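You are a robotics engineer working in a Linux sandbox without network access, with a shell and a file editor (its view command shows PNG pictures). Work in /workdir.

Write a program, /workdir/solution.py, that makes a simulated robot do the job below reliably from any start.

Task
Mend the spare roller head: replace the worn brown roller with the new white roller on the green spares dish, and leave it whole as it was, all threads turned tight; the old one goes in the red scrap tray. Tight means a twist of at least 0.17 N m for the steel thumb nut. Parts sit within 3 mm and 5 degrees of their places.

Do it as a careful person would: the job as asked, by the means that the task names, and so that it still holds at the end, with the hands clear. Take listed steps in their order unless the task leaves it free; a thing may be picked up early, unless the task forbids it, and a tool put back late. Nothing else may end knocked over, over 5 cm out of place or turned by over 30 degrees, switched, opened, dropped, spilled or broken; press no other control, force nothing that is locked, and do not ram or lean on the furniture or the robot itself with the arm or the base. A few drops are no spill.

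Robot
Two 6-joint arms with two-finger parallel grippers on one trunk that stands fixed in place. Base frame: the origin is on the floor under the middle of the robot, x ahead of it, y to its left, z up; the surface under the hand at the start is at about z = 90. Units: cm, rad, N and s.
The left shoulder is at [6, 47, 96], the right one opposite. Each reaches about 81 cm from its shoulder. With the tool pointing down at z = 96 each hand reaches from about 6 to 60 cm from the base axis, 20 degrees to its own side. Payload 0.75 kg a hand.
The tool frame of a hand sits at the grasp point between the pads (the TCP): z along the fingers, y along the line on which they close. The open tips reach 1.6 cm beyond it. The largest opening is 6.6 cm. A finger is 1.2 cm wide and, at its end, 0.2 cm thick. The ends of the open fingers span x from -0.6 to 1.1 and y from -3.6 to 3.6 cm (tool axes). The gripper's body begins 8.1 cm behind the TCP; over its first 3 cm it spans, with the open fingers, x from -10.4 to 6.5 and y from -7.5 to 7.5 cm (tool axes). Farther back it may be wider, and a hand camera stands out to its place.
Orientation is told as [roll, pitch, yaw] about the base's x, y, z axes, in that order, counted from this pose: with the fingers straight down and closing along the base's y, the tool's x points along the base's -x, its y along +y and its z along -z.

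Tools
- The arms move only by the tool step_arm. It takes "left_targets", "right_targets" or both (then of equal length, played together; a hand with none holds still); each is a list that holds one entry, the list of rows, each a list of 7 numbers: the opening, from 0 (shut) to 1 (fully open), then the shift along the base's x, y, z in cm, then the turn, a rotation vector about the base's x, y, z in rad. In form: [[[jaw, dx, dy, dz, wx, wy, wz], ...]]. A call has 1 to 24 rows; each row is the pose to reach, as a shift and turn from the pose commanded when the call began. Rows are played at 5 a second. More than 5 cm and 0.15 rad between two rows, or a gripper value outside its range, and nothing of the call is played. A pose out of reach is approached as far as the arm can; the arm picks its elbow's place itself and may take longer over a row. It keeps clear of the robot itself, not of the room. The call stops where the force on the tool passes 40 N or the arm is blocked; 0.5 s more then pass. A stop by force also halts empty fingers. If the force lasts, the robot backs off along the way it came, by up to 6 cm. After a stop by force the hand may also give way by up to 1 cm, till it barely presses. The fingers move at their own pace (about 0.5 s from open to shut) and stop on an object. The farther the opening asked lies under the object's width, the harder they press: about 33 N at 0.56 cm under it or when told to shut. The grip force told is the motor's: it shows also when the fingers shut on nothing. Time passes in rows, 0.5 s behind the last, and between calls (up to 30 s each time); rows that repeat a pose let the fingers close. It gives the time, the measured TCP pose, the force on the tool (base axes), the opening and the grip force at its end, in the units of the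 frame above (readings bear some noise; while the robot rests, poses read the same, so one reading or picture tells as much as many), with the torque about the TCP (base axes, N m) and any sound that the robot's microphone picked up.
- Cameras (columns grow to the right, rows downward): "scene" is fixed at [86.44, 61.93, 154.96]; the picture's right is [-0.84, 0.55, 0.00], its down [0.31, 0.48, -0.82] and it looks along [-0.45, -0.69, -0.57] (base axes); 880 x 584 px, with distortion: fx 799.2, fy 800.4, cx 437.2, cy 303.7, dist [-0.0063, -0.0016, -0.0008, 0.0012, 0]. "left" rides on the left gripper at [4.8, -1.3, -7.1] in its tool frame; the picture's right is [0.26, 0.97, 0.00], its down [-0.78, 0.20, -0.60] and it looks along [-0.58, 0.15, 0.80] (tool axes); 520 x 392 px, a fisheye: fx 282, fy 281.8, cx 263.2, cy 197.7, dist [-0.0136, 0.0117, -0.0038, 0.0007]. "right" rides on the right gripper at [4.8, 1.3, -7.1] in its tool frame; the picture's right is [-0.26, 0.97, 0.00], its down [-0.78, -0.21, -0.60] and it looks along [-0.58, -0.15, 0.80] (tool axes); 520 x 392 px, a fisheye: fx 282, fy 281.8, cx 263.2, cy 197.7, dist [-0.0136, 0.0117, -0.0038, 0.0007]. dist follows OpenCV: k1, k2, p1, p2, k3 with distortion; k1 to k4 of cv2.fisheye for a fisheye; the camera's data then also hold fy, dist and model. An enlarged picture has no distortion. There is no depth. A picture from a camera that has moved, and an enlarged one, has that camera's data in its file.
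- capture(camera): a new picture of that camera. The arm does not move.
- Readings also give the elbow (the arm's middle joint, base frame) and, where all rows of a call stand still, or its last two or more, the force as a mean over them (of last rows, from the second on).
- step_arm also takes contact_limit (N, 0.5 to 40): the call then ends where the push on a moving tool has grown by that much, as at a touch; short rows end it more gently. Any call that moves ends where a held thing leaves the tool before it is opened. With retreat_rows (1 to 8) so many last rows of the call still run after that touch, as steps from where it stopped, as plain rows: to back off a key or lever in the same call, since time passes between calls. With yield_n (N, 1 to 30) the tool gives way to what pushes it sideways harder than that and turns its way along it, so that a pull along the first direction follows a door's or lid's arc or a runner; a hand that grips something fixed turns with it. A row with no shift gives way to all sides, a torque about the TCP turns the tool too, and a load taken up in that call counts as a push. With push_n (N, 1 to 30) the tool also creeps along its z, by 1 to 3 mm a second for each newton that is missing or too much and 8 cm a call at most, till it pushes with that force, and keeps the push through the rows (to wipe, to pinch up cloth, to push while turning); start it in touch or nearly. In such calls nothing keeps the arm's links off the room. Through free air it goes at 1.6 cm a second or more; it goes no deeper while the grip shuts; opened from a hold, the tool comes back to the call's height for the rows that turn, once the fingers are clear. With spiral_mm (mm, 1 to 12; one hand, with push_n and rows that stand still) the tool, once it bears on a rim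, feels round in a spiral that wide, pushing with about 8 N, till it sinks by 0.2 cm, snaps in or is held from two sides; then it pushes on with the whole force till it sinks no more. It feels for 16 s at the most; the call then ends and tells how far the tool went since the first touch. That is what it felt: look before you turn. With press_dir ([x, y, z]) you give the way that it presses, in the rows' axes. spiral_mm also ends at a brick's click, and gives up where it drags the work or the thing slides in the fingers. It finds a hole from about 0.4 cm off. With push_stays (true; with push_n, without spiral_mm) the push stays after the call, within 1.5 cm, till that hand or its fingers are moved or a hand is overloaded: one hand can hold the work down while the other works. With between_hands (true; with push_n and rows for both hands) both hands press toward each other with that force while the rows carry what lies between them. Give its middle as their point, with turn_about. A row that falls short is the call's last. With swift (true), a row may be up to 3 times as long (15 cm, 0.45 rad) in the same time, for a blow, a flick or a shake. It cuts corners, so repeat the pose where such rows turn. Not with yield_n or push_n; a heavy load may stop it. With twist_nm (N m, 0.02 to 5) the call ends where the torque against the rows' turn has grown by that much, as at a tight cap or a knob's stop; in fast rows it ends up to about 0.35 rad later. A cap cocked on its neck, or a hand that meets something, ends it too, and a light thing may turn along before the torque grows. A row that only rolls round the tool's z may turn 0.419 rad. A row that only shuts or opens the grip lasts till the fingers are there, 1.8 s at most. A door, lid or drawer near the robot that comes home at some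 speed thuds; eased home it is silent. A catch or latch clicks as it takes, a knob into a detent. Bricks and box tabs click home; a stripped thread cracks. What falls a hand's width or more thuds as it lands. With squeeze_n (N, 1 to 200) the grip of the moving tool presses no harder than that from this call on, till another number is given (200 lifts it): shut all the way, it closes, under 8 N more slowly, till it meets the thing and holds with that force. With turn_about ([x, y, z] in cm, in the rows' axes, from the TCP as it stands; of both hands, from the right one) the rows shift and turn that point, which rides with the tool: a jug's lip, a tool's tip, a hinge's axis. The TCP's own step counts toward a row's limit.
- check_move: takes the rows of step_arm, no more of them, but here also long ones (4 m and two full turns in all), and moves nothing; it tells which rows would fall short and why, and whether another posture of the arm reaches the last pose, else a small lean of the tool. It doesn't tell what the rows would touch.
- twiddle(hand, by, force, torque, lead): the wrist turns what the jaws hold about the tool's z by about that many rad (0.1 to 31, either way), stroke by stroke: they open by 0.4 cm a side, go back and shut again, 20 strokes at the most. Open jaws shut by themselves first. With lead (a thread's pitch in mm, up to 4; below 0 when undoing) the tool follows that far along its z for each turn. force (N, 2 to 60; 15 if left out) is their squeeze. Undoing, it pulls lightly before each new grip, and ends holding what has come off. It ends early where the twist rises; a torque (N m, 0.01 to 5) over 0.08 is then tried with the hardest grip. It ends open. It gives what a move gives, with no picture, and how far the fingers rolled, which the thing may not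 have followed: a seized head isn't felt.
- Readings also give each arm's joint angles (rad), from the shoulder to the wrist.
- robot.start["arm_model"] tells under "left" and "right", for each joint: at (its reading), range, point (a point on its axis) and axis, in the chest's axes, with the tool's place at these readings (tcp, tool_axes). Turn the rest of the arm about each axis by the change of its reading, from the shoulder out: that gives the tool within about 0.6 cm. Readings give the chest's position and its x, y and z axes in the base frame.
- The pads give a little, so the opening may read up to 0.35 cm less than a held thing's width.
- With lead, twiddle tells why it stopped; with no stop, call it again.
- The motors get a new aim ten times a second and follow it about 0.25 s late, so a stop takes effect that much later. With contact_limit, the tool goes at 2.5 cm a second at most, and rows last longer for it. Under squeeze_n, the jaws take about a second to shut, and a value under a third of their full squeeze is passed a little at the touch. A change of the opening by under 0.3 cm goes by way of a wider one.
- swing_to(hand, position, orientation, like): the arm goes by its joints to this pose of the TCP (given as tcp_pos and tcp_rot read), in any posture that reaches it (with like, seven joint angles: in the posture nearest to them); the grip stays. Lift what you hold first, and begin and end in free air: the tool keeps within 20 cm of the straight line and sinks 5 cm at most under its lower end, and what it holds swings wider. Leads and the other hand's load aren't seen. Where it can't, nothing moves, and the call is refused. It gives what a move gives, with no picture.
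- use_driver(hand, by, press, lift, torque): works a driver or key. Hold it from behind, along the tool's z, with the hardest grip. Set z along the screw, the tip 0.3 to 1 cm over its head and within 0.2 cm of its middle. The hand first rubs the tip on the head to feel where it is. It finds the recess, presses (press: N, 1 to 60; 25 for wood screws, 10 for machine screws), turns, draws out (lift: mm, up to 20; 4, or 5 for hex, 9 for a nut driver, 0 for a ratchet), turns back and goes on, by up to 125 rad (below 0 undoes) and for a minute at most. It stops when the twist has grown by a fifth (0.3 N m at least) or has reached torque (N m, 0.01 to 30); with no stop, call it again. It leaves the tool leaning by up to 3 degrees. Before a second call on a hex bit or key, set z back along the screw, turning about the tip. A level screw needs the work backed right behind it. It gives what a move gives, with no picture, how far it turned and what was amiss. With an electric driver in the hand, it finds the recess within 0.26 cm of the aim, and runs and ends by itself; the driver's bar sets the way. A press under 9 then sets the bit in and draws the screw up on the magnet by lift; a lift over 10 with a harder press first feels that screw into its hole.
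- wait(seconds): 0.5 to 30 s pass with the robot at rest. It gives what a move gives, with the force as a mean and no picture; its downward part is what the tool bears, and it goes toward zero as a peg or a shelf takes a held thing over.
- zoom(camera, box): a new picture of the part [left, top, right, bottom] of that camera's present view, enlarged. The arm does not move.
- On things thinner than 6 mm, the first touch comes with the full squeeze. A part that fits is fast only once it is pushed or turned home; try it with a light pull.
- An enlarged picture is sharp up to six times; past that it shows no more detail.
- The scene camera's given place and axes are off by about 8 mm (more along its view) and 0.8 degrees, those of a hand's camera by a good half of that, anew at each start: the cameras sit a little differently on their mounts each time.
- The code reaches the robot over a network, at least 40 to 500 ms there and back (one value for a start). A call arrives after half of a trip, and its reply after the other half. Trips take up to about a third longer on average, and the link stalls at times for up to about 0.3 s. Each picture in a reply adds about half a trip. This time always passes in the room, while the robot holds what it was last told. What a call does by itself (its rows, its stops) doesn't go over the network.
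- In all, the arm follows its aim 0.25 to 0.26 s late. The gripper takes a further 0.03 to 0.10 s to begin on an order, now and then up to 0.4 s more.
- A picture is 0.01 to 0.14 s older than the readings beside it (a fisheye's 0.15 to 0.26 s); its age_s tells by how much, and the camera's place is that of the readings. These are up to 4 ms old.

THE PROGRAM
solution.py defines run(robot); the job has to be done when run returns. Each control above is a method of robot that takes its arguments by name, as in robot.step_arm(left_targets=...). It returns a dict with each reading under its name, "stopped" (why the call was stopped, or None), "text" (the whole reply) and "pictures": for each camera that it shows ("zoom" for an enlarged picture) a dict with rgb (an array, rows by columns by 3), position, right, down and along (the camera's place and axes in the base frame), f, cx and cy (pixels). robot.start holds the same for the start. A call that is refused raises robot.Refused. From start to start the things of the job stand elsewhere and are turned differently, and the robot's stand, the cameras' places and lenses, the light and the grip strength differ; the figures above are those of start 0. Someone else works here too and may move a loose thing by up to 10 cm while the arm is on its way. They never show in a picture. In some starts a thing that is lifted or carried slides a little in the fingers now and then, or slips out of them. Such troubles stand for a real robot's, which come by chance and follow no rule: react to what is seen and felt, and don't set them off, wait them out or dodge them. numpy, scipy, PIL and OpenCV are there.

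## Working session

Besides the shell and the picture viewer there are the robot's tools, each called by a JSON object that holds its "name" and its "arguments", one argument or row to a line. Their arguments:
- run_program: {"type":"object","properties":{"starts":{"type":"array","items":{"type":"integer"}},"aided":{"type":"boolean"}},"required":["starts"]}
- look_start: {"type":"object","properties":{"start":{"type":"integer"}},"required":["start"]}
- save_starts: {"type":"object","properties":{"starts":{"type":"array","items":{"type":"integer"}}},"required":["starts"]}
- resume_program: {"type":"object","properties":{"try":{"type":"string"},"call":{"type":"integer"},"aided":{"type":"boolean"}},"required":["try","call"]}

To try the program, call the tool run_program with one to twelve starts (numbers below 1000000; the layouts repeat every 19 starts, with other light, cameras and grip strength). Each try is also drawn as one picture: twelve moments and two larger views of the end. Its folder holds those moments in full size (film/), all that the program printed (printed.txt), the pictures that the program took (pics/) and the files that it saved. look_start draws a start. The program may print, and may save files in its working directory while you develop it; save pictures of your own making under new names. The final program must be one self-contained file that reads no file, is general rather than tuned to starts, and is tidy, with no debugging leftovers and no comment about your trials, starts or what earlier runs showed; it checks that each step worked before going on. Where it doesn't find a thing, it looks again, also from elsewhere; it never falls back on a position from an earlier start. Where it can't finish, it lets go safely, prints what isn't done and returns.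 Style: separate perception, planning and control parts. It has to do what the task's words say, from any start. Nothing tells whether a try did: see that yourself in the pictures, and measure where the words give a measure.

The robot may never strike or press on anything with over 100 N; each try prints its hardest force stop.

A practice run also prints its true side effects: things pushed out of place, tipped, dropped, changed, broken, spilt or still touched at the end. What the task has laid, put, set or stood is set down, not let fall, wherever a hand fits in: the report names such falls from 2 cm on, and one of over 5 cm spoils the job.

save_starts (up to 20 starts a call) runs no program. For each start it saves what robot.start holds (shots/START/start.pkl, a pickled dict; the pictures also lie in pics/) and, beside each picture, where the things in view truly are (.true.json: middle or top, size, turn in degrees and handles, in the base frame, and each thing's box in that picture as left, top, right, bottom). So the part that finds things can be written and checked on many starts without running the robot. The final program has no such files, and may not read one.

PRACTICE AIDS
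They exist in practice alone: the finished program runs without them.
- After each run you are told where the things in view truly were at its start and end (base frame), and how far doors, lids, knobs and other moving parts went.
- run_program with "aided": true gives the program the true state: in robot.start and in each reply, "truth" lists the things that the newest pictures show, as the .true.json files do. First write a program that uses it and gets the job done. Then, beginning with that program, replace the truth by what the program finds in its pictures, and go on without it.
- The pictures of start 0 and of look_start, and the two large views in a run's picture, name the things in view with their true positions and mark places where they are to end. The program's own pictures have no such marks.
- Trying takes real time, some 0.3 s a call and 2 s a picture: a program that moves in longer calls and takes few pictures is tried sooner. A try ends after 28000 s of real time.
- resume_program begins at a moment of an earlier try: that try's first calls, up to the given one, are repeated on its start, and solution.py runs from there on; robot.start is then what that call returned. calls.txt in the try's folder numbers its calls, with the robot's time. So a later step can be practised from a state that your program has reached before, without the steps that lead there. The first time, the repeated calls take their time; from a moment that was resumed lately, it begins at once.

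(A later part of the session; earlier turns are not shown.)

```bash
cd /workdir/dev; cat m36_view.py m38_eye.py
```

```text
# ======================================================================================
# Perception: the bench as seen from above, and the search for things on it
# ======================================================================================

CELL = 0.4
CELLS = np.stack(np.meshgrid(np.arange(14, 72, CELL), np.arange(-56, 68, CELL), [BENCH_Z], indexing="ij"), -1)[:, :, 0]


def share_near(mask, radius, inner=0.0):
    """For each cell, the share of the cells in a ring around it that the mask holds."""
    steps = np.arange(-int(radius / CELL), int(radius / CELL) + 1) * CELL
    distance = np.hypot(steps, steps[:, None])
    kernel = ((distance >= inner) & (distance <= radius)).astype(np.float32)
    return cv2.filter2D(mask.astype(np.float32), -1, kernel / kernel.sum(), borderType=cv2.BORDER_CONSTANT)


def distance_to(point):
    return np.linalg.norm(CELLS[..., :2] - np.asarray(point)[:2], axis=-1)


def peaks(score, least, apart, most):
    """The cells, best first and some way apart, where a score exceeds `least`."""
    found = []
    while len(found) < most and score.max() > least:
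        found.append(CELLS[np.unravel_index(score.argmax(), score.shape)])
        score = np.where(distance_to(found[-1]) < apart, -np.inf, score)
    return found


def is_red(rgb):
    red, green, blue = np.moveaxis(rgb.astype(np.float32), -1, 0)
    return (red > 1.5 * green) & (red > 1.5 * blue) & (red > 70)


class View:
    """A picture taken from the pose `camera`, laid out on the bench's cells; `others` may hide things in it."""

    def __init__(self, picture, camera, others):
        self.picture, self.camera, self.others = picture, camera, others
        points = apply(inverse(camera), CELLS)
        pixels = picture.project(points)
        self.seen = picture.contains(pixels) & (np.linalg.norm(points, axis=-1) < 1.8 * (camera[2, 3] - BENCH_Z))
        for solids, place, margin in others:
            back = inverse(place)
            self.seen[self.seen] = ~hidden(apply(back, points[self.seen]), back[:3, 3], solids, margin)
        self.colours = picture.sample(cv2.GaussianBlur(picture.rgb, (0, 0), 0.8), pixels)
        self.vivid = self.colours.min(-1) < 0.55 * self.colours.max(-1)
        self.bare = self.seen & self.bench_coloured()

    def bench_coloured(self):
        """Smooth cells that have the hue of the large pale surface, or are glare on it."""
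        tones = np.log(self.colours.astype(np.float32) + 8)
        smooth = cv2.morphologyEx(tones, cv2.MORPH_GRADIENT, np.ones((3, 3))).max(-1) < 0.15
        pale = tones[self.seen & smooth & ~self.vivid & (self.colours.max(-1) > 120)]
        if len(pale) < 100:
            return np.zeros_like(smooth)
        warmth = pale[:, 0] - pale[:, 2]
        change = tones - np.median(pale[warmth >= np.median(warmth)], axis=0)
        return smooth & (((np.ptp(change, axis=-1) < 0.1) & (change.min(-1) > -0.5)) | (change.min(-1) > -0.04))

    def on_bench(self):
        """The cells in view that bare bench surrounds."""
        inside, broad = np.zeros(self.bare.shape, np.uint8), share_near(self.bare, 2.0) > 0.9
        if broad.any():
            cv2.fillConvexPoly(inside, cv2.convexHull(cv2.findNonZero(broad.astype(np.uint8))), 1)
        return self.seen & (share_near(inside, 2.5) > 0.01)

    def spots(self, wanted, step):
        """One point for each square of the bench that holds some wanted cells in view."""
        points = CELLS[wanted & self.seen]
        _, square, counts = np.unique(points // step, axis=0, return_inverse=True, return_counts=True)
        return [points[square.ravel() == k].mean(0) for k in np.flatnonzero(counts > 8)]

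    def scan(self, shape, stances, wanted, step, keep, **options):
        """The likeliest poses, in the base frame, of a body on the wanted cells."""
        back = inverse(self.camera)
        guesses = [back @ pose(spot) @ stance for spot in self.spots(wanted, step) for stance in stances]
        places = search_edges(self.picture, shape, guesses, 0.7 * step, self.others, keep, up=back[:3, 2], **options)
        return [self.camera @ place for place in places]


def turned(stance, period, step):
    return [upright(0, 0, 0, yaw) @ stance for yaw in np.arange(0, max(period - 0.01, 0.01), step)]


def find_head(view, solids):
    """The pose, in the base frame, of the head: a dull block with bare bench around it."""
    fits = []
    for middle in peaks(share_near(view.on_bench() & ~view.bare & ~view.vivid, 4), 0.5, 10, 2):
        stances = turned(np.eye(4), np.pi, np.pi / 16)
        for block in view.scan(solids[:2], stances, distance_to(middle) < 4.5, 5.0, 3, spacing=0.5, blur=2.5):
            guesses = [inverse(view.camera) @ block @ upright(0, 0, 0, yaw) for yaw in (0, np.pi)]
            fits += [fit_head(view.picture, solids, guess, UP * BLOCK_TOP, view.others) for guess in guesses]
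    best = max(filter(None, fits), key=lambda fit: fit.merit, default=None)
    say('   find_head', best and round(best.merit))
    return view.camera @ best.place if best and best.merit > 130 else None


def find_tray(view):
    """The pose, in the base frame, of a red box of the tray's size."""
    red, shape, best = is_red(view.colours) & view.seen, tray_shape(), None
    for place in view.scan(shape, turned(np.eye(4), np.pi, np.pi / 16), share_near(red, 2.0) > 0.7, 4.0, 3, blur=2.0):
        guess = inverse(view.camera) @ place
        fit = fit_edges([view.picture], shape, guess, guess, (1, 1, 0.3, 0.01, 0.01, 0.2), view.others, reach=0.03)
        say('   tray fit %.2f %d' % (fit.support, fit.count), (view.camera @ fit.place)[:3, 3])
        if fit.support > 0.45 and fit.count > 120 and (best is None or fit.support > best.support):
            best = fit
    return None if best is None else levelled(view.camera @ best.place)


def likely_places(view, part):
    """Poses, in the base frame, at which a part may stand or lie on the bench."""
    places, wanted = [], share_near(view.bare | view.vivid, 4) > 0.15
    for tilt in part.tilts:
        period = 2 * np.pi if np.sin(tilt) > 0.1 else part.turn_period
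        stances = turned(part.stance(tilt), period, min(np.pi / 8, 1.0 / part.radius))
        places += view.scan(part.shape(), stances, wanted, 5.0, 2 if tilt else 3, spacing=0.15, blur=0.9)
    return places


# ======================================================================================
# Perception: what is known of the scene, and how a hand's camera keeps it up to date
# ======================================================================================


class Scene:
    """Poses are in the base frame, as the calibrated arms know it."""

    def __init__(self):
        self.head, self.head_lost, self.head_touched = None, True, False
        self.tray = None
        self.bare = np.zeros(CELLS.shape[:2], bool)
        self.nuts = [Nut(0, STUD_Y), Nut(0, -STUD_Y)]
        self.cover, self.plate = Cover(0, 0), Plate(0, 0)
        self.rollers = [Roller(*pin) for pin in PINS]
        self.worn, self.new = None, Roller(0, 0, seated=False)
        self.new.name, self.new.lost = "new roller", True
        self.parts = [*self.nuts, self.cover, self.plate, *self.rollers, self.new]

    def place_of(self, part):
        return raised(self.head @ part.seat, part.rise) if part.seated else part.place

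    def head_solids(self, without=None):
        return head_shape() + [solid for part in self.parts if part.seated and part is not without
                               for solid in part.shape(*(part.seat[:3, 3] + UP * part.rise))]

    def lying_about(self, without=None):
        return [part for part in self.parts
                if not part.seated and not part.lost and part.place is not None and part is not without]

    def bodies(self, without=None):
        """All that stands on the bench, as (solids, pose)."""
        bodies = [(part.shape(), part.place) for part in self.lying_about(without)]
        if self.tray is not None:
            bodies.append((tray_walls(), self.tray))
        return bodies + [(self.head_solids(without), self.head)]

    def in_tray(self, part):
        if part not in self.lying_about() or self.tray is None:
            return False
        return (np.abs(apply(inverse(self.tray), part.middle(part.place))) < (3.2, 4.2, 2.5)).all()


class Eye:
    """A hand's camera. It takes pictures from where the arm is."""

    def __init__(self, arm, scene):
        self.arm, self.scene = arm, scene

    def hand_in_front(self, margin=0.1):
        arm = self.arm
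        load = [(arm.load.shape(), arm.mount @ arm.hold, margin)] if arm.load else []
        return [(finger_shape(arm.opening), arm.mount, margin), *load]

    def all_in_front(self, without=None):
        """What may hide things, as (solids, pose in the camera's frame, margin)."""
        back = inverse(self.arm.camera)
        bodies = [] if self.scene.head_lost else self.scene.bodies(without)
        return self.hand_in_front(0.15) + [(solids, back @ place, 0.1) for solids, place in bodies]

    def view(self, contrast=1.0):
        """A view of the bench; with a calibrated arm it also goes into the map of bare places."""
        arm, scene = self.arm, self.scene
        view = View(arm.capture(contrast), arm.camera, self.hand_in_front(0.2))
        if arm.calibration.lessons:
            scene.bare = (scene.bare | view.bare) & ~(view.seen & view.vivid)
        return view

    def sight_fingers(self):
        arm = self.arm
        picture = arm.zoom(np.array([0, 0, 10.0]), 6.0)
        return fit_fingers(picture, inverse(picture.place) @ arm.reading)

    def spot_head(self):
        scene = self.scene
        place = find_head(self.view(), scene.head_solids())
        if place is not None:
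            scene.head, scene.head_touched = upright(*place[:2, 3], BENCH_Z, yaw_of(place)), True
        return place is not None

    def sight_head(self):
        """Correct the arm's calibration by the head, or the head's pose if that may have changed."""
        arm, scene = self.arm, self.scene
        fit = fit_head(arm.capture(), scene.head_solids(), inverse(arm.camera) @ scene.head,
                       apply(inverse(scene.head), arm.tool[:3, 3]), self.hand_in_front())
        scene.head_lost = fit is None
        if fit is None:
            raise Setback("the roller head is not where it was")

        def follow():
            seen = arm.camera @ fit.place
            scene.head, scene.head_touched = upright(*seen[:2, 3], BENCH_Z, yaw_of(seen)), False

        error = pose_error(arm.camera @ fit.place, scene.head)
        say('   head sup %.2f %d' % (fit.support, fit.count), error[:3], np.degrees(error[3:]), scene.head_touched)
        moved = scene.head_touched or (arm.calibration.lessons > 2 and np.linalg.norm(error * (1, 1, 0, 0, 0, 15)) > 0.8)
        if moved:
            follow()
        tool = inverse(fit.place) @ arm.mount
        carry, doubt = adjoint(inverse(tool)), fit.covariance + moved * np.diag([4.0, 4.0, 0, 0, 0, 0.02])
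        arm.calibration.learn(arm.joints, arm.reading, scene.head @ tool, carry @ doubt @ carry.T)
        if moved:
            follow()
        return fit.place

    def sight_seat(self, part):
        """Tell whether a part is on its pins or stud, and note how far above its seat."""
        scene, head = self.scene, self.sight_head()
        seat, others = head @ part.seat, self.hand_in_front() + [(scene.head_solids(part), head, 0.0)]
        picture = self.arm.zoom(part.middle(seat), part.radius + 2.0, part.contrast)
        fit = fit_on_seat(picture, part, seat, others)
        say('   seat', part.name, 'sup %.2f' % fit.support, fit.count, as_vector(inverse(seat) @ fit.place))
        if fit.support < 0.4 or not self.has_its_colour(picture, part, fit.place, others):
            return False
        part.seated, part.lost, part.rise = True, False, max((inverse(seat) @ fit.place)[2, 3], 0.0)
        return True

    def sight_worn_roller(self):
        """Tell whether just one of the head's rollers is brown, and note which."""
        scene, head = self.scene, self.sight_head()
        picture = self.arm.zoom(apply(head, UP * PLATE_SEAT), 5.0)
        brown = [roller for roller in scene.rollers if is_brown(colour_of(
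            picture, roller, head @ roller.seat, self.hand_in_front() + [(scene.head_solids(roller), head, 0.0)]))]
        if len(brown) == 1:
            scene.worn = brown[0]
            scene.worn.name, scene.new.seat = "worn roller", scene.worn.seat
        return len(brown) == 1

    def has_its_colour(self, picture, part, place, others):
        colour = colour_of(picture, part, place, others)
        say('   colour', colour)
        return {self.scene.worn: is_brown, self.scene.new: is_white}.get(part, lambda _: True)(colour)

    def examine(self, part, place, doubt):
        """The fit of a part to an enlarged picture of a place, or None if it is not there."""
        arm, others = self.arm, self.all_in_front(part)
        back = inverse(arm.camera)
        picture = arm.zoom(part.middle(back @ place), part.radius + 1.5 + doubt, part.contrast)
        fit = fit_part(picture, part, back @ place, back[:3, 2], doubt, others)
        say('   part', part.name, 'sup %.2f' % fit.support, fit.count, 'tilt %.2f' % tilt_of(place), (arm.camera @ fit.place)[:3, 3], pose_error(arm.camera @ fit.place, place))
        return fit if fit.support > 0.45 and fit.count > 60 and self.has_its_colour(picture, part, fit.place, others) else None

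    def note(self, part, fit):
        part.lost = fit is None
        if fit is not None:
            seen = self.arm.camera @ fit.place
            part.place = levelled(seen) if tilt_of(seen) < 0.1 else seen
        return fit is not None

    def sight_part(self, part):
        return self.note(part, self.examine(part, part.place, 1.2))

    def spot_part(self, part, view):
        """Tell whether a part is anywhere in a view, and note where."""
        view.others, fits = self.all_in_front(part), []
        taken = self.scene.bodies(part)
        for place in likely_places(view, part):
            if room(part.middle(place), taken) > 0.3:
                fits.append(self.examine(part, place, 0.8))
                if fits[-1] and fits[-1].support > 0.7:
                    break
        return self.note(part, best_fit(filter(None, fits)) if any(fits) else None)

    def sight_load(self):
        arm, part = self.arm, self.arm.load
        picture = arm.zoom(part.middle(arm.mount @ arm.hold), part.radius + 1.5, part.contrast)
        fit = fit_load(picture, part, arm.hold, arm.mount, [(finger_shape(arm.opening), arm.mount, 0.08)])
        say('   load', part.name, 'sup %.2f' % fit.support, fit.count, as_vector(inverse(arm.mount @ arm.hold) @ fit.place), arm.opening)
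        if fit.support < 0.3:
            raise Setback(f"the {part.name} does not sit well in the fingers")
        arm.hold = inverse(arm.mount) @ fit.place
```

```bash
cd /workdir/dev; cat m40_plan.py; cat x_common.py
```

```text
# ======================================================================================
# Planning: from where to look, which hand takes a part and how, and where it is put
# ======================================================================================

SAFE_Z = BENCH_Z + 13.2
EASY_ELBOW, NUT_ELBOW, LEAST_ELBOW = 0.62, 0.42, 0.35
MOST_LEAN = 0.8
BENCH_MIDDLE = np.array([40.0, 8.0, BENCH_Z])


def bearing(arm, point):
    """The direction from an arm's shoulder to a point."""
    x, y = (point - arm.kinematics.shoulder)[:2]
    return np.arctan2(y, x)


def outward(arm, point):
    return turn(UP * bearing(arm, point))[:, 0]


def roll_of(arm, tool):
    """How far the wrist is rolled at a pose of the tool."""
    return wrap(np.arctan2(-tool[0, 1], tool[1, 1]) - bearing(arm, tool[:3, 3]))


def lean_for(arm, points, elbow=EASY_ELBOW, beyond=0.0):
    """How far the fingers must point outward, to be `beyond` short of some points with the elbow so bent."""
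    length, reach = arm.kinematics.hand_length + beyond, arm.kinematics.span * np.cos(elbow / 2)
    offset = points - arm.shoulder
    distance = np.linalg.norm(offset, axis=-1)
    share = (distance ** 2 + length ** 2 - reach ** 2) / (2 * length * distance)
    return np.maximum(np.arcsin(offset[..., 2] / distance) + np.arcsin(share.clip(-1, 1)), 0)


def leaning(arm, tool, lean):
    """A pose of the tool tipped about its origin, the fingers away from the shoulder."""
    return shifted(tool, np.r_[0, 0, 0, lean * np.cross(outward(arm, tool[:3, 3]), UP)])


def lean_lacking(arm, tool, elbow):
    needed = lean_for(arm, tool[:3, 3], elbow)
    wrist = apply(tool, -UP * arm.kinematics.hand_length)
    if np.linalg.norm(wrist - arm.shoulder) < arm.kinematics.span * np.cos(elbow / 2):
        return 0.0
    return max(needed - np.arctan2(tool[:3, 2] @ outward(arm, tool[:3, 3]), -tool[2, 2]), 0.0)


def within_reach(arm, tool, elbow=NUT_ELBOW):
    return leaning(arm, tool, lean_lacking(arm, tool, elbow))


def overhead(arm, tool):
    """The pose above a pose at which the hand and its load clear all things."""
    return within_reach(arm, raised(tool, max(SAFE_Z - tool[2, 3], 0)), 0.5)


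def hand_pose(arm, point, lean=0.0, tool_point=(0, 0, 0), yaw=None):
    """The fingers down with `tool_point` at `point`; without a yaw, the wrist is not rolled."""
    yaw = bearing(arm, point) if yaw is None else yaw
    return leaning(arm, pose(point, turn(UP * yaw) @ TOOL_DOWN), lean) @ inverse(pose(tool_point))


def viewpoint(arm, point, distance, ahead=0.0, yaw=None):
    """A pose of the tool from which its camera sees a point, `distance` along the fingers and `ahead` of them."""
    lean = lean_for(arm, point - ahead * outward(arm, point), beyond=distance)
    return overhead(arm, hand_pose(arm, point, min(lean, MOST_LEAN), (-ahead, 0, distance), yaw))


def lookouts(arm, middle):
    """Poses from which the bench is seen, first around a point and then farther along."""
    offsets = ((0, 0), (0, 15), (10, 10), (10, -10), (0, -15), (-4, -28), (8, -28), (8, 30), (-4, 30), (-9, 0))
    points = [np.array([middle[0] + x, middle[1] + y, BENCH_Z]) for x, y in offsets]
    return [viewpoint(arm, point, 22, yaw=0.3 * bearing(arm, point)) for point in points
            if lean_for(arm, point, beyond=22) < MOST_LEAN and np.linalg.norm((point - arm.shoulder)[:2]) > 24]


def rest_pose(arm):
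    return pose((26, 0.7 * arm.kinematics.shoulder[1], BENCH_Z + 25), TOOL_DOWN)


def backdrops(arm, view):
    """Poses at which the camera sees the fingers against bare bench."""
    score = share_near(view.bare, 7) - lean_for(arm, CELLS)
    return [viewpoint(arm, point, 13, ahead=7) for point in peaks(score, 0.2, 7, 4)]


def cheapest(options, quick_cost, slow_cost):
    """The least sum of two costs, and its option; the slow cost is worked out only while it can matter."""
    best = np.inf, None
    for cost, option in sorted(((quick_cost(option), option) for option in options), key=lambda item: item[0]):
        if cost >= best[0]:
            break
        best = min(best, (cost + slow_cost(option), option), key=lambda item: item[0])
    return best


def strain(arm, tool, elbow):
    """A cost for a pose of the tool: a stretched arm, a leaning hand, a wrist rolled or bent far."""
    lean, roll = np.arccos(-tool[2, 2].clip(-1, 1)), abs(roll_of(arm, tool))
    inward = -tool[:3, 2] @ outward(arm, tool[:3, 3])
    excess = lean_lacking(arm, tool, elbow) + max(inward - 0.25, 0) + max(roll - 2.5, 0) + max(lean - 0.9, 0)
    return 30 * excess + lean + 0.15 * roll


def crowding(tool, opening, bodies):
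    """A cost for a pose of the tool at which the hand comes close to the bench or to some bodies."""
    outline = hand_outline(opening)
    points, wanted = apply(tool, outline), np.minimum(0.9 - 0.25 * outline[:, 2], 1.4)
    space = np.minimum(room(points, bodies), points[:, 2] - BENCH_Z + 0.3)
    return 2 * max((wanted - space).max(), 0) + 20 * max(-space.min(), 0)


class Goal:
    """A place that a part is to reach, a cost for it, and how far above it the hand must still be steady."""

    def __init__(self, place, cost=0.0, rise=1.0):
        self.place, self.cost, self.rise = place, cost, rise


def elbow_for(part):
    return NUT_ELBOW if isinstance(part, Nut) else EASY_ELBOW


def opening_for(width):
    return min(width + 1.8, FULL_OPENING)


def seat_goals(scene, part):
    """The part on its seat: turned as it was, or else as its symmetry allows."""
    step = part.turn_period or np.pi / 12
    return [Goal(scene.head @ part.seat @ upright(0, 0, 0, yaw), 2.0 * bool(part.turn_period and yaw),
                 part.entry_z + 0.3 - part.seat_z) for yaw in np.arange(0, 2 * np.pi - 0.01, step)]


def rest_goals(arm, part, point, tilts=(0,)):
    """The part put down at a point, as upright as may be; if it lies, then with its top towards the arm."""
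    goals = []
    for tilt in {*tilts, *np.negative(tilts)}:
        for stance in turned(part.stance(tilt), 2 * np.pi, np.pi / 12):
            away = max(stance[:3, 2] @ outward(arm, point), 0)
            goals.append(Goal(pose(point) @ stance, 3 * abs(tilt) + away))
    return goals


def plan_release(arm, bodies, part, hold, opening, goals):
    """The cost of the best goal for a part that is held so, and that goal."""
    back = inverse(hold)
    return cheapest(goals, lambda goal: goal.cost + strain(arm, raised(goal.place @ back, goal.rise), elbow_for(part)),
                    lambda goal: crowding(goal.place @ back, opening, bodies))


def grip_of(part, place):
    return part.top_grip if tilt_of(place) < 0.4 else part.side_grip


def plan_grasp(arm, scene, part, goals):
    """The pose in the tool's frame at which to hold a part, so that it can be taken and brought to a goal."""
    place, bodies = scene.place_of(part), scene.bodies(part)
    (height, width), axis = grip_of(part, place), place[:3, 2]
    yaws, leans = np.arange(24) * np.pi / 12, np.arange(0, MOST_LEAN, 0.04)
    if isinstance(part, Cover):
        yaws = yaw_of(place) + np.array([-0.5, 0.5]) * np.pi
    elif np.hypot(*axis[:2]) > 0.39:
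        yaws = np.arctan2(axis[1], axis[0]) + np.array([0, np.pi])
    if tilt_of(place) > 0.4:
        leans = np.linspace(-MOST_LEAN, MOST_LEAN, 9)
    point = apply(place, UP * height)
    tools = [pose(point, turn(UP * yaw) @ turn((0, -lean, 0)) @ TOOL_DOWN) @ pose(-PAD) for yaw in yaws for lean in leans]
    rise = part.entry_z + 0.5 - part.seat_z if part.seated else 1.0

    def cost_here(tool):
        askew = np.arccos(np.clip(-tool[:3, 2] @ axis, -1, 1)) if tilt_of(place) > 0.4 else 0
        return strain(arm, raised(tool, rise), elbow_for(part)) + 4 * askew

    def cost_further(tool):
        there = plan_release(arm, bodies, part, inverse(tool) @ place, opening_for(width), goals)[0] if goals else 0
        return crowding(tool, opening_for(width), bodies) + there

    cost, tool = cheapest(tools, cost_here, cost_further)
    say('   grasp', part.name, arm.side, 'cost %.2f roll %.2f lean %.2f crowd %.2f' % (cost, roll_of(arm, tool), np.arccos(-tool[2, 2]), crowding(tool, opening_for(width), bodies)))
    if crowding(tool, opening_for(width), bodies) > 8 or strain(arm, tool, LEAST_ELBOW) > 4:
        raise Setback(f"the hand cannot get at the {part.name}")
    return inverse(tool) @ place


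def spot_costs(scene, part):
    """For each cell, a cost for putting a part down there: it wants bare bench and room on all sides."""
    covered = 1 - share_near(scene.bare, part.radius + 1.5)
    space = room(CELLS + UP * 0.5, scene.bodies(part)) - part.radius
    return 20 * covered + np.maximum(3.5 - space, 0) ** 2 + 2 * (1 - share_near(scene.bare, part.radius + 6))


def best_spot(costs):
    say('   spot cost %.2f' % costs.min(), CELLS[np.unravel_index(costs.argmin(), costs.shape)])
    if costs.min() > 12:
        raise Setback("there is no free place on the bench")
    return CELLS[np.unravel_index(costs.argmin(), costs.shape)]


def parking_spot(arm, scene, part, near):
    stretch = lean_for(arm, CELLS + UP * 3, 0.9) + np.maximum(32 - distance_to(arm.shoulder), 0) / 20
    return best_spot(spot_costs(scene, part) + 0.06 * distance_to(near) + 6 * stretch)


def effort(arm, *points):
    """How hard it is for an arm to work at some points; one that has not worked yet counts a little more."""
    return max(lean_for(arm, point + UP * 2) for point in points) + 0.15 * (not arm.calibration.lessons)


def plan_carry(arms, scene, part, goal):
    """The arm that brings a part to a point; and, if it cannot well fetch it, the spot where the other leaves it."""
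    start = part.middle(scene.place_of(part))
    direct = min(arms, key=lambda arm: effort(arm, start, goal))
    first, second = (min(arms, key=lambda arm: effort(arm, point)) for point in (start, goal))
    if first is not second and effort(direct, start, goal) > 0.5:
        leans = np.maximum(lean_for(first, CELLS + UP * 3), lean_for(second, CELLS + UP * 3))
        costs = spot_costs(scene, part) + 10 * leans
        if costs.min() < 10 * effort(direct, start, goal):
            return second, best_spot(costs)
    return direct, None


# ---- dev only ----
import pickle,time,traceback
LOG=open('log.txt','w'); np.set_printoptions(precision=3,suppress=True,linewidth=200)
T0=time.time(); LINK=[None]; TRUE={}
def say(*a):
    l=LINK[0]
    if a[0] in('STEP','SETBACK') and l:
        a=(*a,'| call',l.n,'t %.0f real %.0f'%(l.readings['time_s'],time.time()-T0)); tr()
    print(*a,file=LOG,flush=True)
def extra(r): return [l for l in r['text'].split('\n') if not l.startswith(('left','right','chest','time'))]
_call=Link.call; Link.n=0
def _counted(self,name,**a):
    LINK[0]=self
    r=_call(self,name,**a); self.n+=1
    if self.readings['time_s']>DEADLINE: raise RuntimeError('deadline')
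    if r.get('truth'): TRUE['now']=(self.n,[t for t in r['truth'] if 'centre' in t and any(k in t['name'] for k in('roller','nut','cover','plate','tray'))])
    if 'sound' in r.get('text','') or 'heard' in r.get('text',''): say('   SOUND',self.n,[l[:150] for l in extra(r) if 'sound' in l or 'heard' in l])
    if r.get('stopped'): say('   STOP',self.n,r['stopped'][:150])
    return r
Link.call=_counted
def tr():
    if TRUE: say('   truth#%d'%TRUE['now'][0],' '.join('%s%s/%d/%d'%(t['name'].split()[-1] if 'brown' not in t['name'] else 'brown',tuple(t['centre']),t['yaw'],t['tilt']) for t in TRUE['now'][1]).replace(', ',','))
class _P(pickle.Pickler):
    def persistent_id(self,o):
        if callable(o) and getattr(o,'__module__',0)==__name__ and globals().get(getattr(o,'__name__',''),0) is o: return 'C'+o.__name__
        if o is ROBOT[0]: return 'R'
class _U(pickle.Unpickler):
    def persistent_load(self,p): return ROBOT[0] if p=='R' else globals()[p[1:]]
ROBOT=[None]
def checkpoint(job,name):
    link=job.arms[0].link; ROBOT[0]=link.robot; r=link.readings
    link.readings={k:v for k,v in r.items() if k not in('pictures','truth')}
    with open('ck_%s.pkl'%name,'wb') as f: _P(f).dump(job)
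def restore(robot,path):
    ROBOT[0]=robot
    job=_U(open('/workdir/runs/'+path,'rb')).load(); job.arms[0].link.readings=robot.start; LINK[0]=job.arms[0].link
    return job
RESUME=None; LAST=99; DEADLINE=1500
def run(robot):
    job,first=(restore(robot,RESUME),int(RESUME.split('_')[-1][:-4])) if RESUME else (Job(robot),0)
    LINK[0]=job.arms[0].link
    try:
        for i,(task,step) in list(enumerate(job.steps()))[first:LAST]:
            say('STEP',i,task); checkpoint(job,i)
            trouble=job.persist(step)
            if trouble: say('GAVE UP',trouble); print('gave up',i,trouble); break
        say('STEP','end'); job.finish()
    except BaseException: say(traceback.format_exc()); print('crash')
# record the inputs of the fits for offline replay
_init=Picture.__init__
def _init2(self,data,contrast=1.0): _init(self,data,contrast); self.contrast=contrast
Picture.__init__=_init2
def _gs(self):
    d=dict(self.__dict__); d.pop('tones'); d['rgb']=cv2.imencode('.png',d['rgb'])[1]; return d
def _ss(self,d):
    self.__dict__.update(d); self.rgb=cv2.imdecode(d['rgb'],1)
    self.tones=self.contrast*cv2.GaussianBlur(np.sqrt(self.rgb.astype(np.float32)+8),(0,0),0.7)
Picture.__getstate__=_gs; Picture.__setstate__=_ss
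REC=open('fits.pkl','wb'); NREC=[0]
def _rec(f):
    def g(*a):
        r=f(*a); say('   #%d'%NREC[0],f.__name__) if r is None and f.__name__=='fit_head' else 0
        _P(REC).dump(dict(n=NREC[0],name=f.__name__,args=a,res=r,truth=TRUE.get('now'),call=LINK[0].n)); REC.flush(); NREC[0]+=1
        return r
    return g
for _n in('fit_head','fit_part','fit_on_seat','fit_load','find_tray'): globals()[_n]=_rec(globals()[_n])
_fh=find_head
def find_head(view,solids):
    global fit_head
    keep,fit_head=fit_head,fit_head.__closure__[0].cell_contents
    try: return _rec(_fh)(view,solids)
    finally: fit_head=keep
_say=say
def say(*a):
    if TRUE and isinstance(a[0],str):
        if a[0].startswith(('   stroke','   grip ')) or a[0]=='   grip': a=(*a,' '.join('%.1f/%d'%(t['centre'][2],t['yaw']) for t in TRUE['now'][1] if 'nut' in t['name'] and t['centre'][2]>97))
    if isinstance(a[0],str) and a[0].startswith(('   head','   seat','   part','   load','   tray','   find_head')): a=(*a,'#%d'%(NREC[0]-1))
    _say(*a)
```

```bash
cd /workdir/dev; cat m50_arm.py
```

```text
# ======================================================================================
# Control: one arm, with its calibration and a servo that allows for joint friction
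# ======================================================================================

SHOULDER, ELBOW = 1, 2
FINE_JOINTS = [1, 3, 4, 5]
MOST_ROWS, ROLL_STEP = 24, 0.41
FULL_SQUEEZE = 200


class Setback(Exception):
    """A step did not work as planned."""


class Kinematics:
    def __init__(self, model, chest):
        self.moving = [i for i, (low, high) in enumerate(model["range"]) if high > low]
        self.home = np.array(model["at"])[self.moving]
        self.limits = np.array(model["range"])[self.moving]
        self.points = apply(chest, np.array(model["point"])[self.moving])
        self.axes = unit(np.array(model["axis"])[self.moving] @ chest[:3, :3].T)
        self.tool = chest @ pose(model["tcp"], Rotation.from_matrix(np.transpose(model["tool_axes"])).as_matrix())
        self.shoulder = self.points[SHOULDER]
        self.hand_length = np.linalg.norm(self.tool[:3, 3] - self.points[4])
        self.span = (np.linalg.norm(self.points[ELBOW] - self.shoulder)
                     + np.linalg.norm(self.points[4] - self.points[ELBOW]))

    def forward(self, joints):
        """The tool's pose and its Jacobian."""
        chain, points, axes = np.eye(4), [], []
        for point, axis, rotation in zip(self.points, self.axes, turn(self.axes * (joints - self.home)[:, None])):
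            points.append(apply(chain, point))
            axes.append(chain[:3, :3] @ axis)
            chain = chain @ pose(point - rotation @ point, rotation)
        tool = chain @ self.tool
        return tool, np.c_[np.cross(axes, tool[:3, 3] - np.array(points)), axes].T

    def solve(self, target, joints, rounds=30):
        """Joint angles near the given ones that bring the tool to a pose, or as close as they can."""
        scale = np.array([1, 1, 1, 20, 20, 20.0])
        for _ in range(rounds):
            tool, jacobian = self.forward(joints)
            error, jacobian = pose_error(target, tool) * scale, jacobian * scale[:, None]
            if np.abs(error).max() < 1e-3:
                break
            step = np.linalg.solve(jacobian.T @ jacobian + 0.1 * np.eye(6), jacobian.T @ error)
            joints = (joints + step / max(1, np.abs(step).max() / 0.3)).clip(*self.limits.T)
        return joints


class Calibration:
    """Where the tool truly is for a reading: joint offsets, a shift of the base and of the tool."""

    SPREAD = np.r_[0.01, 0.01, 0.01, 0.04, 0.04, 0.04, 1.0, 1.0, 0.4, 0.005, 0.005, 0.02,
                   0.05, 0.05, 0.08, 0.003, 0.003, 0.003]
    NOISE = np.diag(np.r_[[0.03] * 3, [0.002] * 3] ** 2)

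    def __init__(self, kinematics):
        self.kinematics = kinematics
        self.state, self.covariance, self.lessons = np.zeros(18), np.diag(self.SPREAD ** 2), 0

    def correct(self, joints, reading, state=None):
        state = self.state if state is None else state
        bent = self.kinematics.forward(joints + state[:6])[0] @ inverse(self.kinematics.forward(joints)[0])
        return nudge(state[6:12]) @ bent @ reading @ nudge(state[12:])

    def slope(self, joints, reading):
        back = inverse(self.correct(joints, reading))
        return np.array([as_vector(back @ self.correct(joints, reading, self.state + 1e-5 * axis)) * 1e5
                         for axis in np.eye(18)]).T

    def learn(self, joints, reading, seen, covariance):
        self.covariance = self.covariance + np.diag((0.03 * self.SPREAD) ** 2)
        slope = self.slope(joints, reading)
        gain = self.covariance @ slope.T @ np.linalg.inv(slope @ self.covariance @ slope.T + covariance + self.NOISE)
        self.state = self.state + gain @ as_vector(inverse(self.correct(joints, reading)) @ seen)
        self.covariance = (np.eye(18) - gain @ slope) @ self.covariance
        self.lessons += 1


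class Link:
    """The robot, and its latest readings."""

    def __init__(self, robot):
        self.robot, self.readings = robot, robot.start

    def call(self, name, **arguments):
        try:
            reply = getattr(self.robot, name)(**arguments)
        except self.robot.Refused as refusal:
            raise Setback(f"{name} was refused: {refusal}") from refusal
        if "left_tcp_pos" in reply:
            self.readings = reply
        return reply


class Friction:
    """A joint moves once its command leads it by `sag` plus or minus `play`; both are learnt on the way."""

    NOISE = np.array([0.0015, 0.002, 0.001, 0.0015, 0.002, 0.004])
    STRETCH_NOISE = np.array([0, 0.0009, 0.0018, 0, 0.0009, 0])
    DRIFT = np.array([0.002, 0.015, 0.015, 0.002, 0.004, 0.002])
    MOST_SAG = np.array([0.01, 0.04, 0.03, 0.01, 0.02, 0.01])

    def __init__(self):
        self.sag, self.play = np.zeros(6), np.array([0.0045, 0.012, 0.009, 0.0015, 0.002, 0.002])
        self.covariance = np.array([np.diag([sag, 0.4 * play]) ** 2 for sag, play in zip(self.DRIFT + 0.003, self.play)])

    def lead(self, direction):
        return self.sag + direction * self.play

    def learn(self, lead, moved, direction, elbow):
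        noise = self.NOISE + self.STRETCH_NOISE / np.sin(elbow / 2)
        self.covariance[:, 0, 0] += self.DRIFT ** 2 * (np.abs(moved[1:5]).sum() + 0.002)
        for joint in np.flatnonzero((moved * direction > 0.004) & (np.abs(direction) > 0.9)):
            slope, covariance = np.array([1, direction[joint]]), self.covariance[joint]
            gain = covariance @ slope / (slope @ covariance @ slope + noise[joint] ** 2)
            step = gain * np.clip((lead - self.lead(direction))[joint], -0.02, 0.02)
            self.sag[joint] += step[0]
            self.play[joint] = max(self.play[joint] + step[1], 0.0005)
            self.covariance[joint] = covariance - np.outer(gain, slope) @ covariance
        slack = self.play + 2 * noise
        self.sag = self.sag.clip(lead - slack, lead + slack).clip(-self.MOST_SAG, self.MOST_SAG)


class Arm:
    """`aim` is the commanded pose, `reading` the measured one and `tool` the calibrated one.

    `mount` is the tool's pose in its camera's frame; `hold` is the pose of the `load` in the tool's frame.
    """

    def __init__(self, link, side):
        start = link.robot.start
        self.link, self.side = link, side
        chest = pose(start["chest position"], np.transpose(start["chest axes"]))
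        self.kinematics = Kinematics(start["arm_model"][side], chest)
        self.calibration, self.friction = Calibration(self.kinematics), Friction()
        self.aim, self.aim_known, self.jaw = self.reading, False, FULL_OPENING
        self.lens = Picture(start["pictures"][side])
        self.mount = inverse(self.lens.place) @ self.reading
        self.load = self.hold = None

    def value(self, name):
        return np.array(self.link.readings[f"{self.side}_{name}"], float)

    @property
    def joints(self):
        return self.value("joint angles")[self.kinematics.moving]

    @property
    def reading(self):
        return pose(self.value("tcp_pos"), Rotation.from_euler("xyz", self.value("tcp_rot")).as_matrix() @ TOOL_DOWN)

    @property
    def opening(self):
        return float(self.value("gripper_width"))

    @property
    def tool(self):
        return self.calibration.correct(self.joints, self.reading)

    @property
    def camera(self):
        return self.tool @ inverse(self.mount)

    @property
    def shoulder(self):
        return apply(nudge(self.calibration.state[6:12]), self.kinematics.shoulder)

    def reading_at(self, joints):
        return self.kinematics.forward(joints)[0] @ inverse(self.kinematics.forward(self.joints)[0]) @ self.reading

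    def joints_at(self, reading, near=None):
        model = reading @ inverse(self.reading) @ self.kinematics.forward(self.joints)[0]
        return self.kinematics.solve(model, self.joints if near is None else near)

    def joints_for(self, target, near=None):
        """The joint angles, as they would read, at which the tool truly has a pose."""
        joints = self.joints if near is None else near
        for _ in range(3):
            reading = self.reading_at(joints)
            joints = self.joints_at(target @ inverse(self.calibration.correct(joints, reading)) @ reading, joints)
        return joints

    def capture(self, contrast=1.0):
        return Picture(self.link.call("capture", camera=self.side)["pictures"][self.side], contrast)

    def zoom(self, point, radius, contrast=1.0):
        """An enlarged picture of a ball around a point, which is given in the camera's frame."""
        lens = self.lens
        half = np.clip(lens.focal[0] * radius / np.linalg.norm(point), 45, 150)
        middle = lens.project(np.asarray(point)).clip(half, np.array([lens.width, lens.height]) - half)
        box = [int(v) for v in (*(middle - half), *(middle + half))]
        return Picture(self.link.call("zoom", camera=self.side, box=box)["pictures"]["zoom"], contrast)

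    def swing(self, target):
        """Go by the joints to a pose as read, which also makes the commanded pose known."""
        angles = Rotation.from_matrix(target[:3, :3] @ TOOL_DOWN).as_euler("xyz")
        self.link.call("swing_to", hand=self.side, position=target[:3, 3].tolist(), orientation=angles.tolist(),
                       like=self.value("joint angles").tolist())
        self.aim, self.aim_known = target, True

    def send(self, aims, jaws=None, **options):
        """Play commanded poses as rows; tell why the call was stopped, if it was."""
        jaws = [self.jaw] * len(aims) if jaws is None else jaws
        rows = [[min(jaw / FULL_OPENING, 1.0), *pose_error(aim, self.aim).tolist()] for jaw, aim in zip(jaws, aims)]
        for before, row in zip(rows, rows[1:]):
            if np.linalg.norm(np.subtract(row[4:], before[4:])) > np.pi:
                row[4:] = (row[4:] - 2 * np.pi * unit(np.array(row[4:]))).tolist()
        lead = pose_error(self.aim, self.reading)
        stopped = self.link.call("step_arm", **{f"{self.side}_targets": [rows]}, **options)["stopped"]
        self.aim, self.jaw = aims[-1], jaws[-1]
        if stopped:
            self.aim, self.aim_known = shifted(self.reading, lead), False
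        return stopped

    def move(self, aims, jaws=None, **options):
        """Like `send`, for rows that nothing should stop."""
        stopped = self.send(aims, jaws, **options)
        if stopped:
            raise Setback(f"the {self.side} arm was {stopped}")

    def shut(self):
        self.move([self.aim], [0.0], squeeze_n=FULL_SQUEEZE)

    def release(self, opening):
        """Take the strain off the joints, then open."""
        rest = self.aim_for(np.zeros(6))
        self.send([rest] * 3, [self.jaw, self.jaw, opening])

    def travel(self, *targets, pace=3.5, free=True):
        """Go straight from pose to pose at `pace` cm a row; `free` tells that nothing is touched on the way."""
        aims, goal = [self.aim], self.joints
        for target in targets:
            before, goal = goal, self.joints_for(target, goal)
            course = pose_error(self.reading_at(goal), self.reading_at(before))
            direction = np.tanh(np.linalg.lstsq(self.kinematics.forward(goal)[1], course, rcond=None)[0] / 0.008)
            start = aims[-1]
            step = pose_error(self.reading_at(goal + self.friction.lead(direction)), start)
            count = int(max(np.linalg.norm(step[:3]) / pace, np.linalg.norm(step[3:]) / 0.13)) + 1
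            aims += [shifted(start, step * k / count) for k in [*range(1, count + 1), count]]
        for first in range(1, len(aims), MOST_ROWS):
            self.move(aims[first:first + MOST_ROWS])
        if free:
            self.learn_friction(before, direction)

    def learn_friction(self, before, direction):
        self.friction.learn(self.joints_at(self.aim) - self.joints, self.joints - before, direction, self.joints[ELBOW])

    def command_for(self, change):
        """The command that turns some joints by small angles, and leaves the others in the middle of their play."""
        return self.joints + change + self.friction.lead(np.tanh(change / 0.003))

    def aim_for(self, change):
        return self.reading_at(self.command_for(change))

    def steer(self, change, free=True):
        before, start, end = self.joints, self.aim, self.aim_for(change)
        step = pose_error(end, start)
        count = int(max(np.linalg.norm(step[:3]) / 0.7, np.linalg.norm(step[3:]) / 0.1)) + 1
        # The robot ignores an aim that is very close to the last one; a slight roll makes it count.
        self.move([shifted(start, step * k / count) for k in range(1, count)] + [end @ upright(0, 0, 0, 0.015), end])
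        if free:
            self.learn_friction(before, np.tanh(change / 0.003))

    def fine_change(self, shift, point=PAD, yaw=0.0):
        """The turn of shoulder and wrist alone that shifts a point of the tool and yaws it."""
        tool, jacobian = self.kinematics.forward(self.joints)
        jacobian[:3] += np.cross(jacobian[3:].T, tool[:3, :3] @ point).T
        change = np.zeros(6)
        change[FINE_JOINTS] = np.linalg.solve(jacobian[np.ix_([0, 1, 2, 5], FINE_JOINTS)], [*shift, yaw])
        return change

    def correction(self, target, point):
        """The turn of the joints towards a pose. Small errors are left to shoulder and wrist: the rest stay stuck."""
        error = pose_error(target @ pose(point), self.tool @ pose(point))
        if np.linalg.norm(error[:2]) > 0.4 or np.linalg.norm(error[3:5]) > 0.025:
            return self.joints_for(target) - self.joints
        return self.fine_change(0.8 * error[:3] * (1, 1, abs(error[2]) > 0.07), point, error[5])

    def settle(self, target, point=PAD, across=0.12, height=0.12, yaw=0.03, tries=5):
        """Bring a point of the tool to where a pose puts it."""
        for attempt in range(tries + 1):
            error = pose_error(target @ pose(point), self.tool @ pose(point))
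            left = np.abs([np.linalg.norm(error[:2]), error[2], np.linalg.norm(error[3:5]), error[5]])
            say('      s',error[:3],np.degrees(error[3:]),'j2 %.2f'%self.joints[2],self.friction.sag[1:3]*1e3,self.friction.play[1:3]*1e3)
            if attempt and left[:2].max() > 1.5:
                raise Setback(f"the {self.side} arm does not get to its aim")
            if attempt == tries or (left < (across, height, 0.035, yaw)).all():
                return
            self.steer(self.correction(target, point))

    def press(self, point, depth):
        """Command a point of the tool down by `depth`; return how far it went."""
        before = apply(self.tool, point)[2]
        self.steer(self.fine_change(-UP * depth, point), free=False)
        return before - apply(self.tool, point)[2]

    def feel_around(self, point, goal, radius):
        """Press a point of the tool towards a goal below it while the wrist draws a spiral around that goal."""
        base = self.joints + self.friction.lead(np.eye(6)[SHOULDER])
        shift = goal - apply(self.tool, point)
        share = np.sqrt(np.arange(1, 17) / 16)
        turns = radius * share * np.exp(5j * np.pi * share)
        offsets = np.r_[0, 0, turns, turns[-1] * np.array([0.6j, -0.4, -0.2j, 0])]
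        shifts = [shift * (1, 1, 0.5)] + [shift + (z.real, z.imag, 0) for z in offsets]
        self.move([self.reading_at(base + self.fine_change(step, point)) for step in shifts])

    def rolled(self, command, angle, step=ROLL_STEP):
        """Aims that roll the wrist on from commanded joint angles, anticlockwise from above, about the pads."""
        count = int(abs(angle) / step) + 1
        start, aims = apply(self.reading_at(command), PAD), []
        for k in range(1, count + 1):
            joints = command + np.eye(6)[5] * angle * k / count
            drift = apply(self.reading_at(joints), PAD) - start
            aims.append(self.reading_at(joints - self.fine_change(drift)))
        return aims
```

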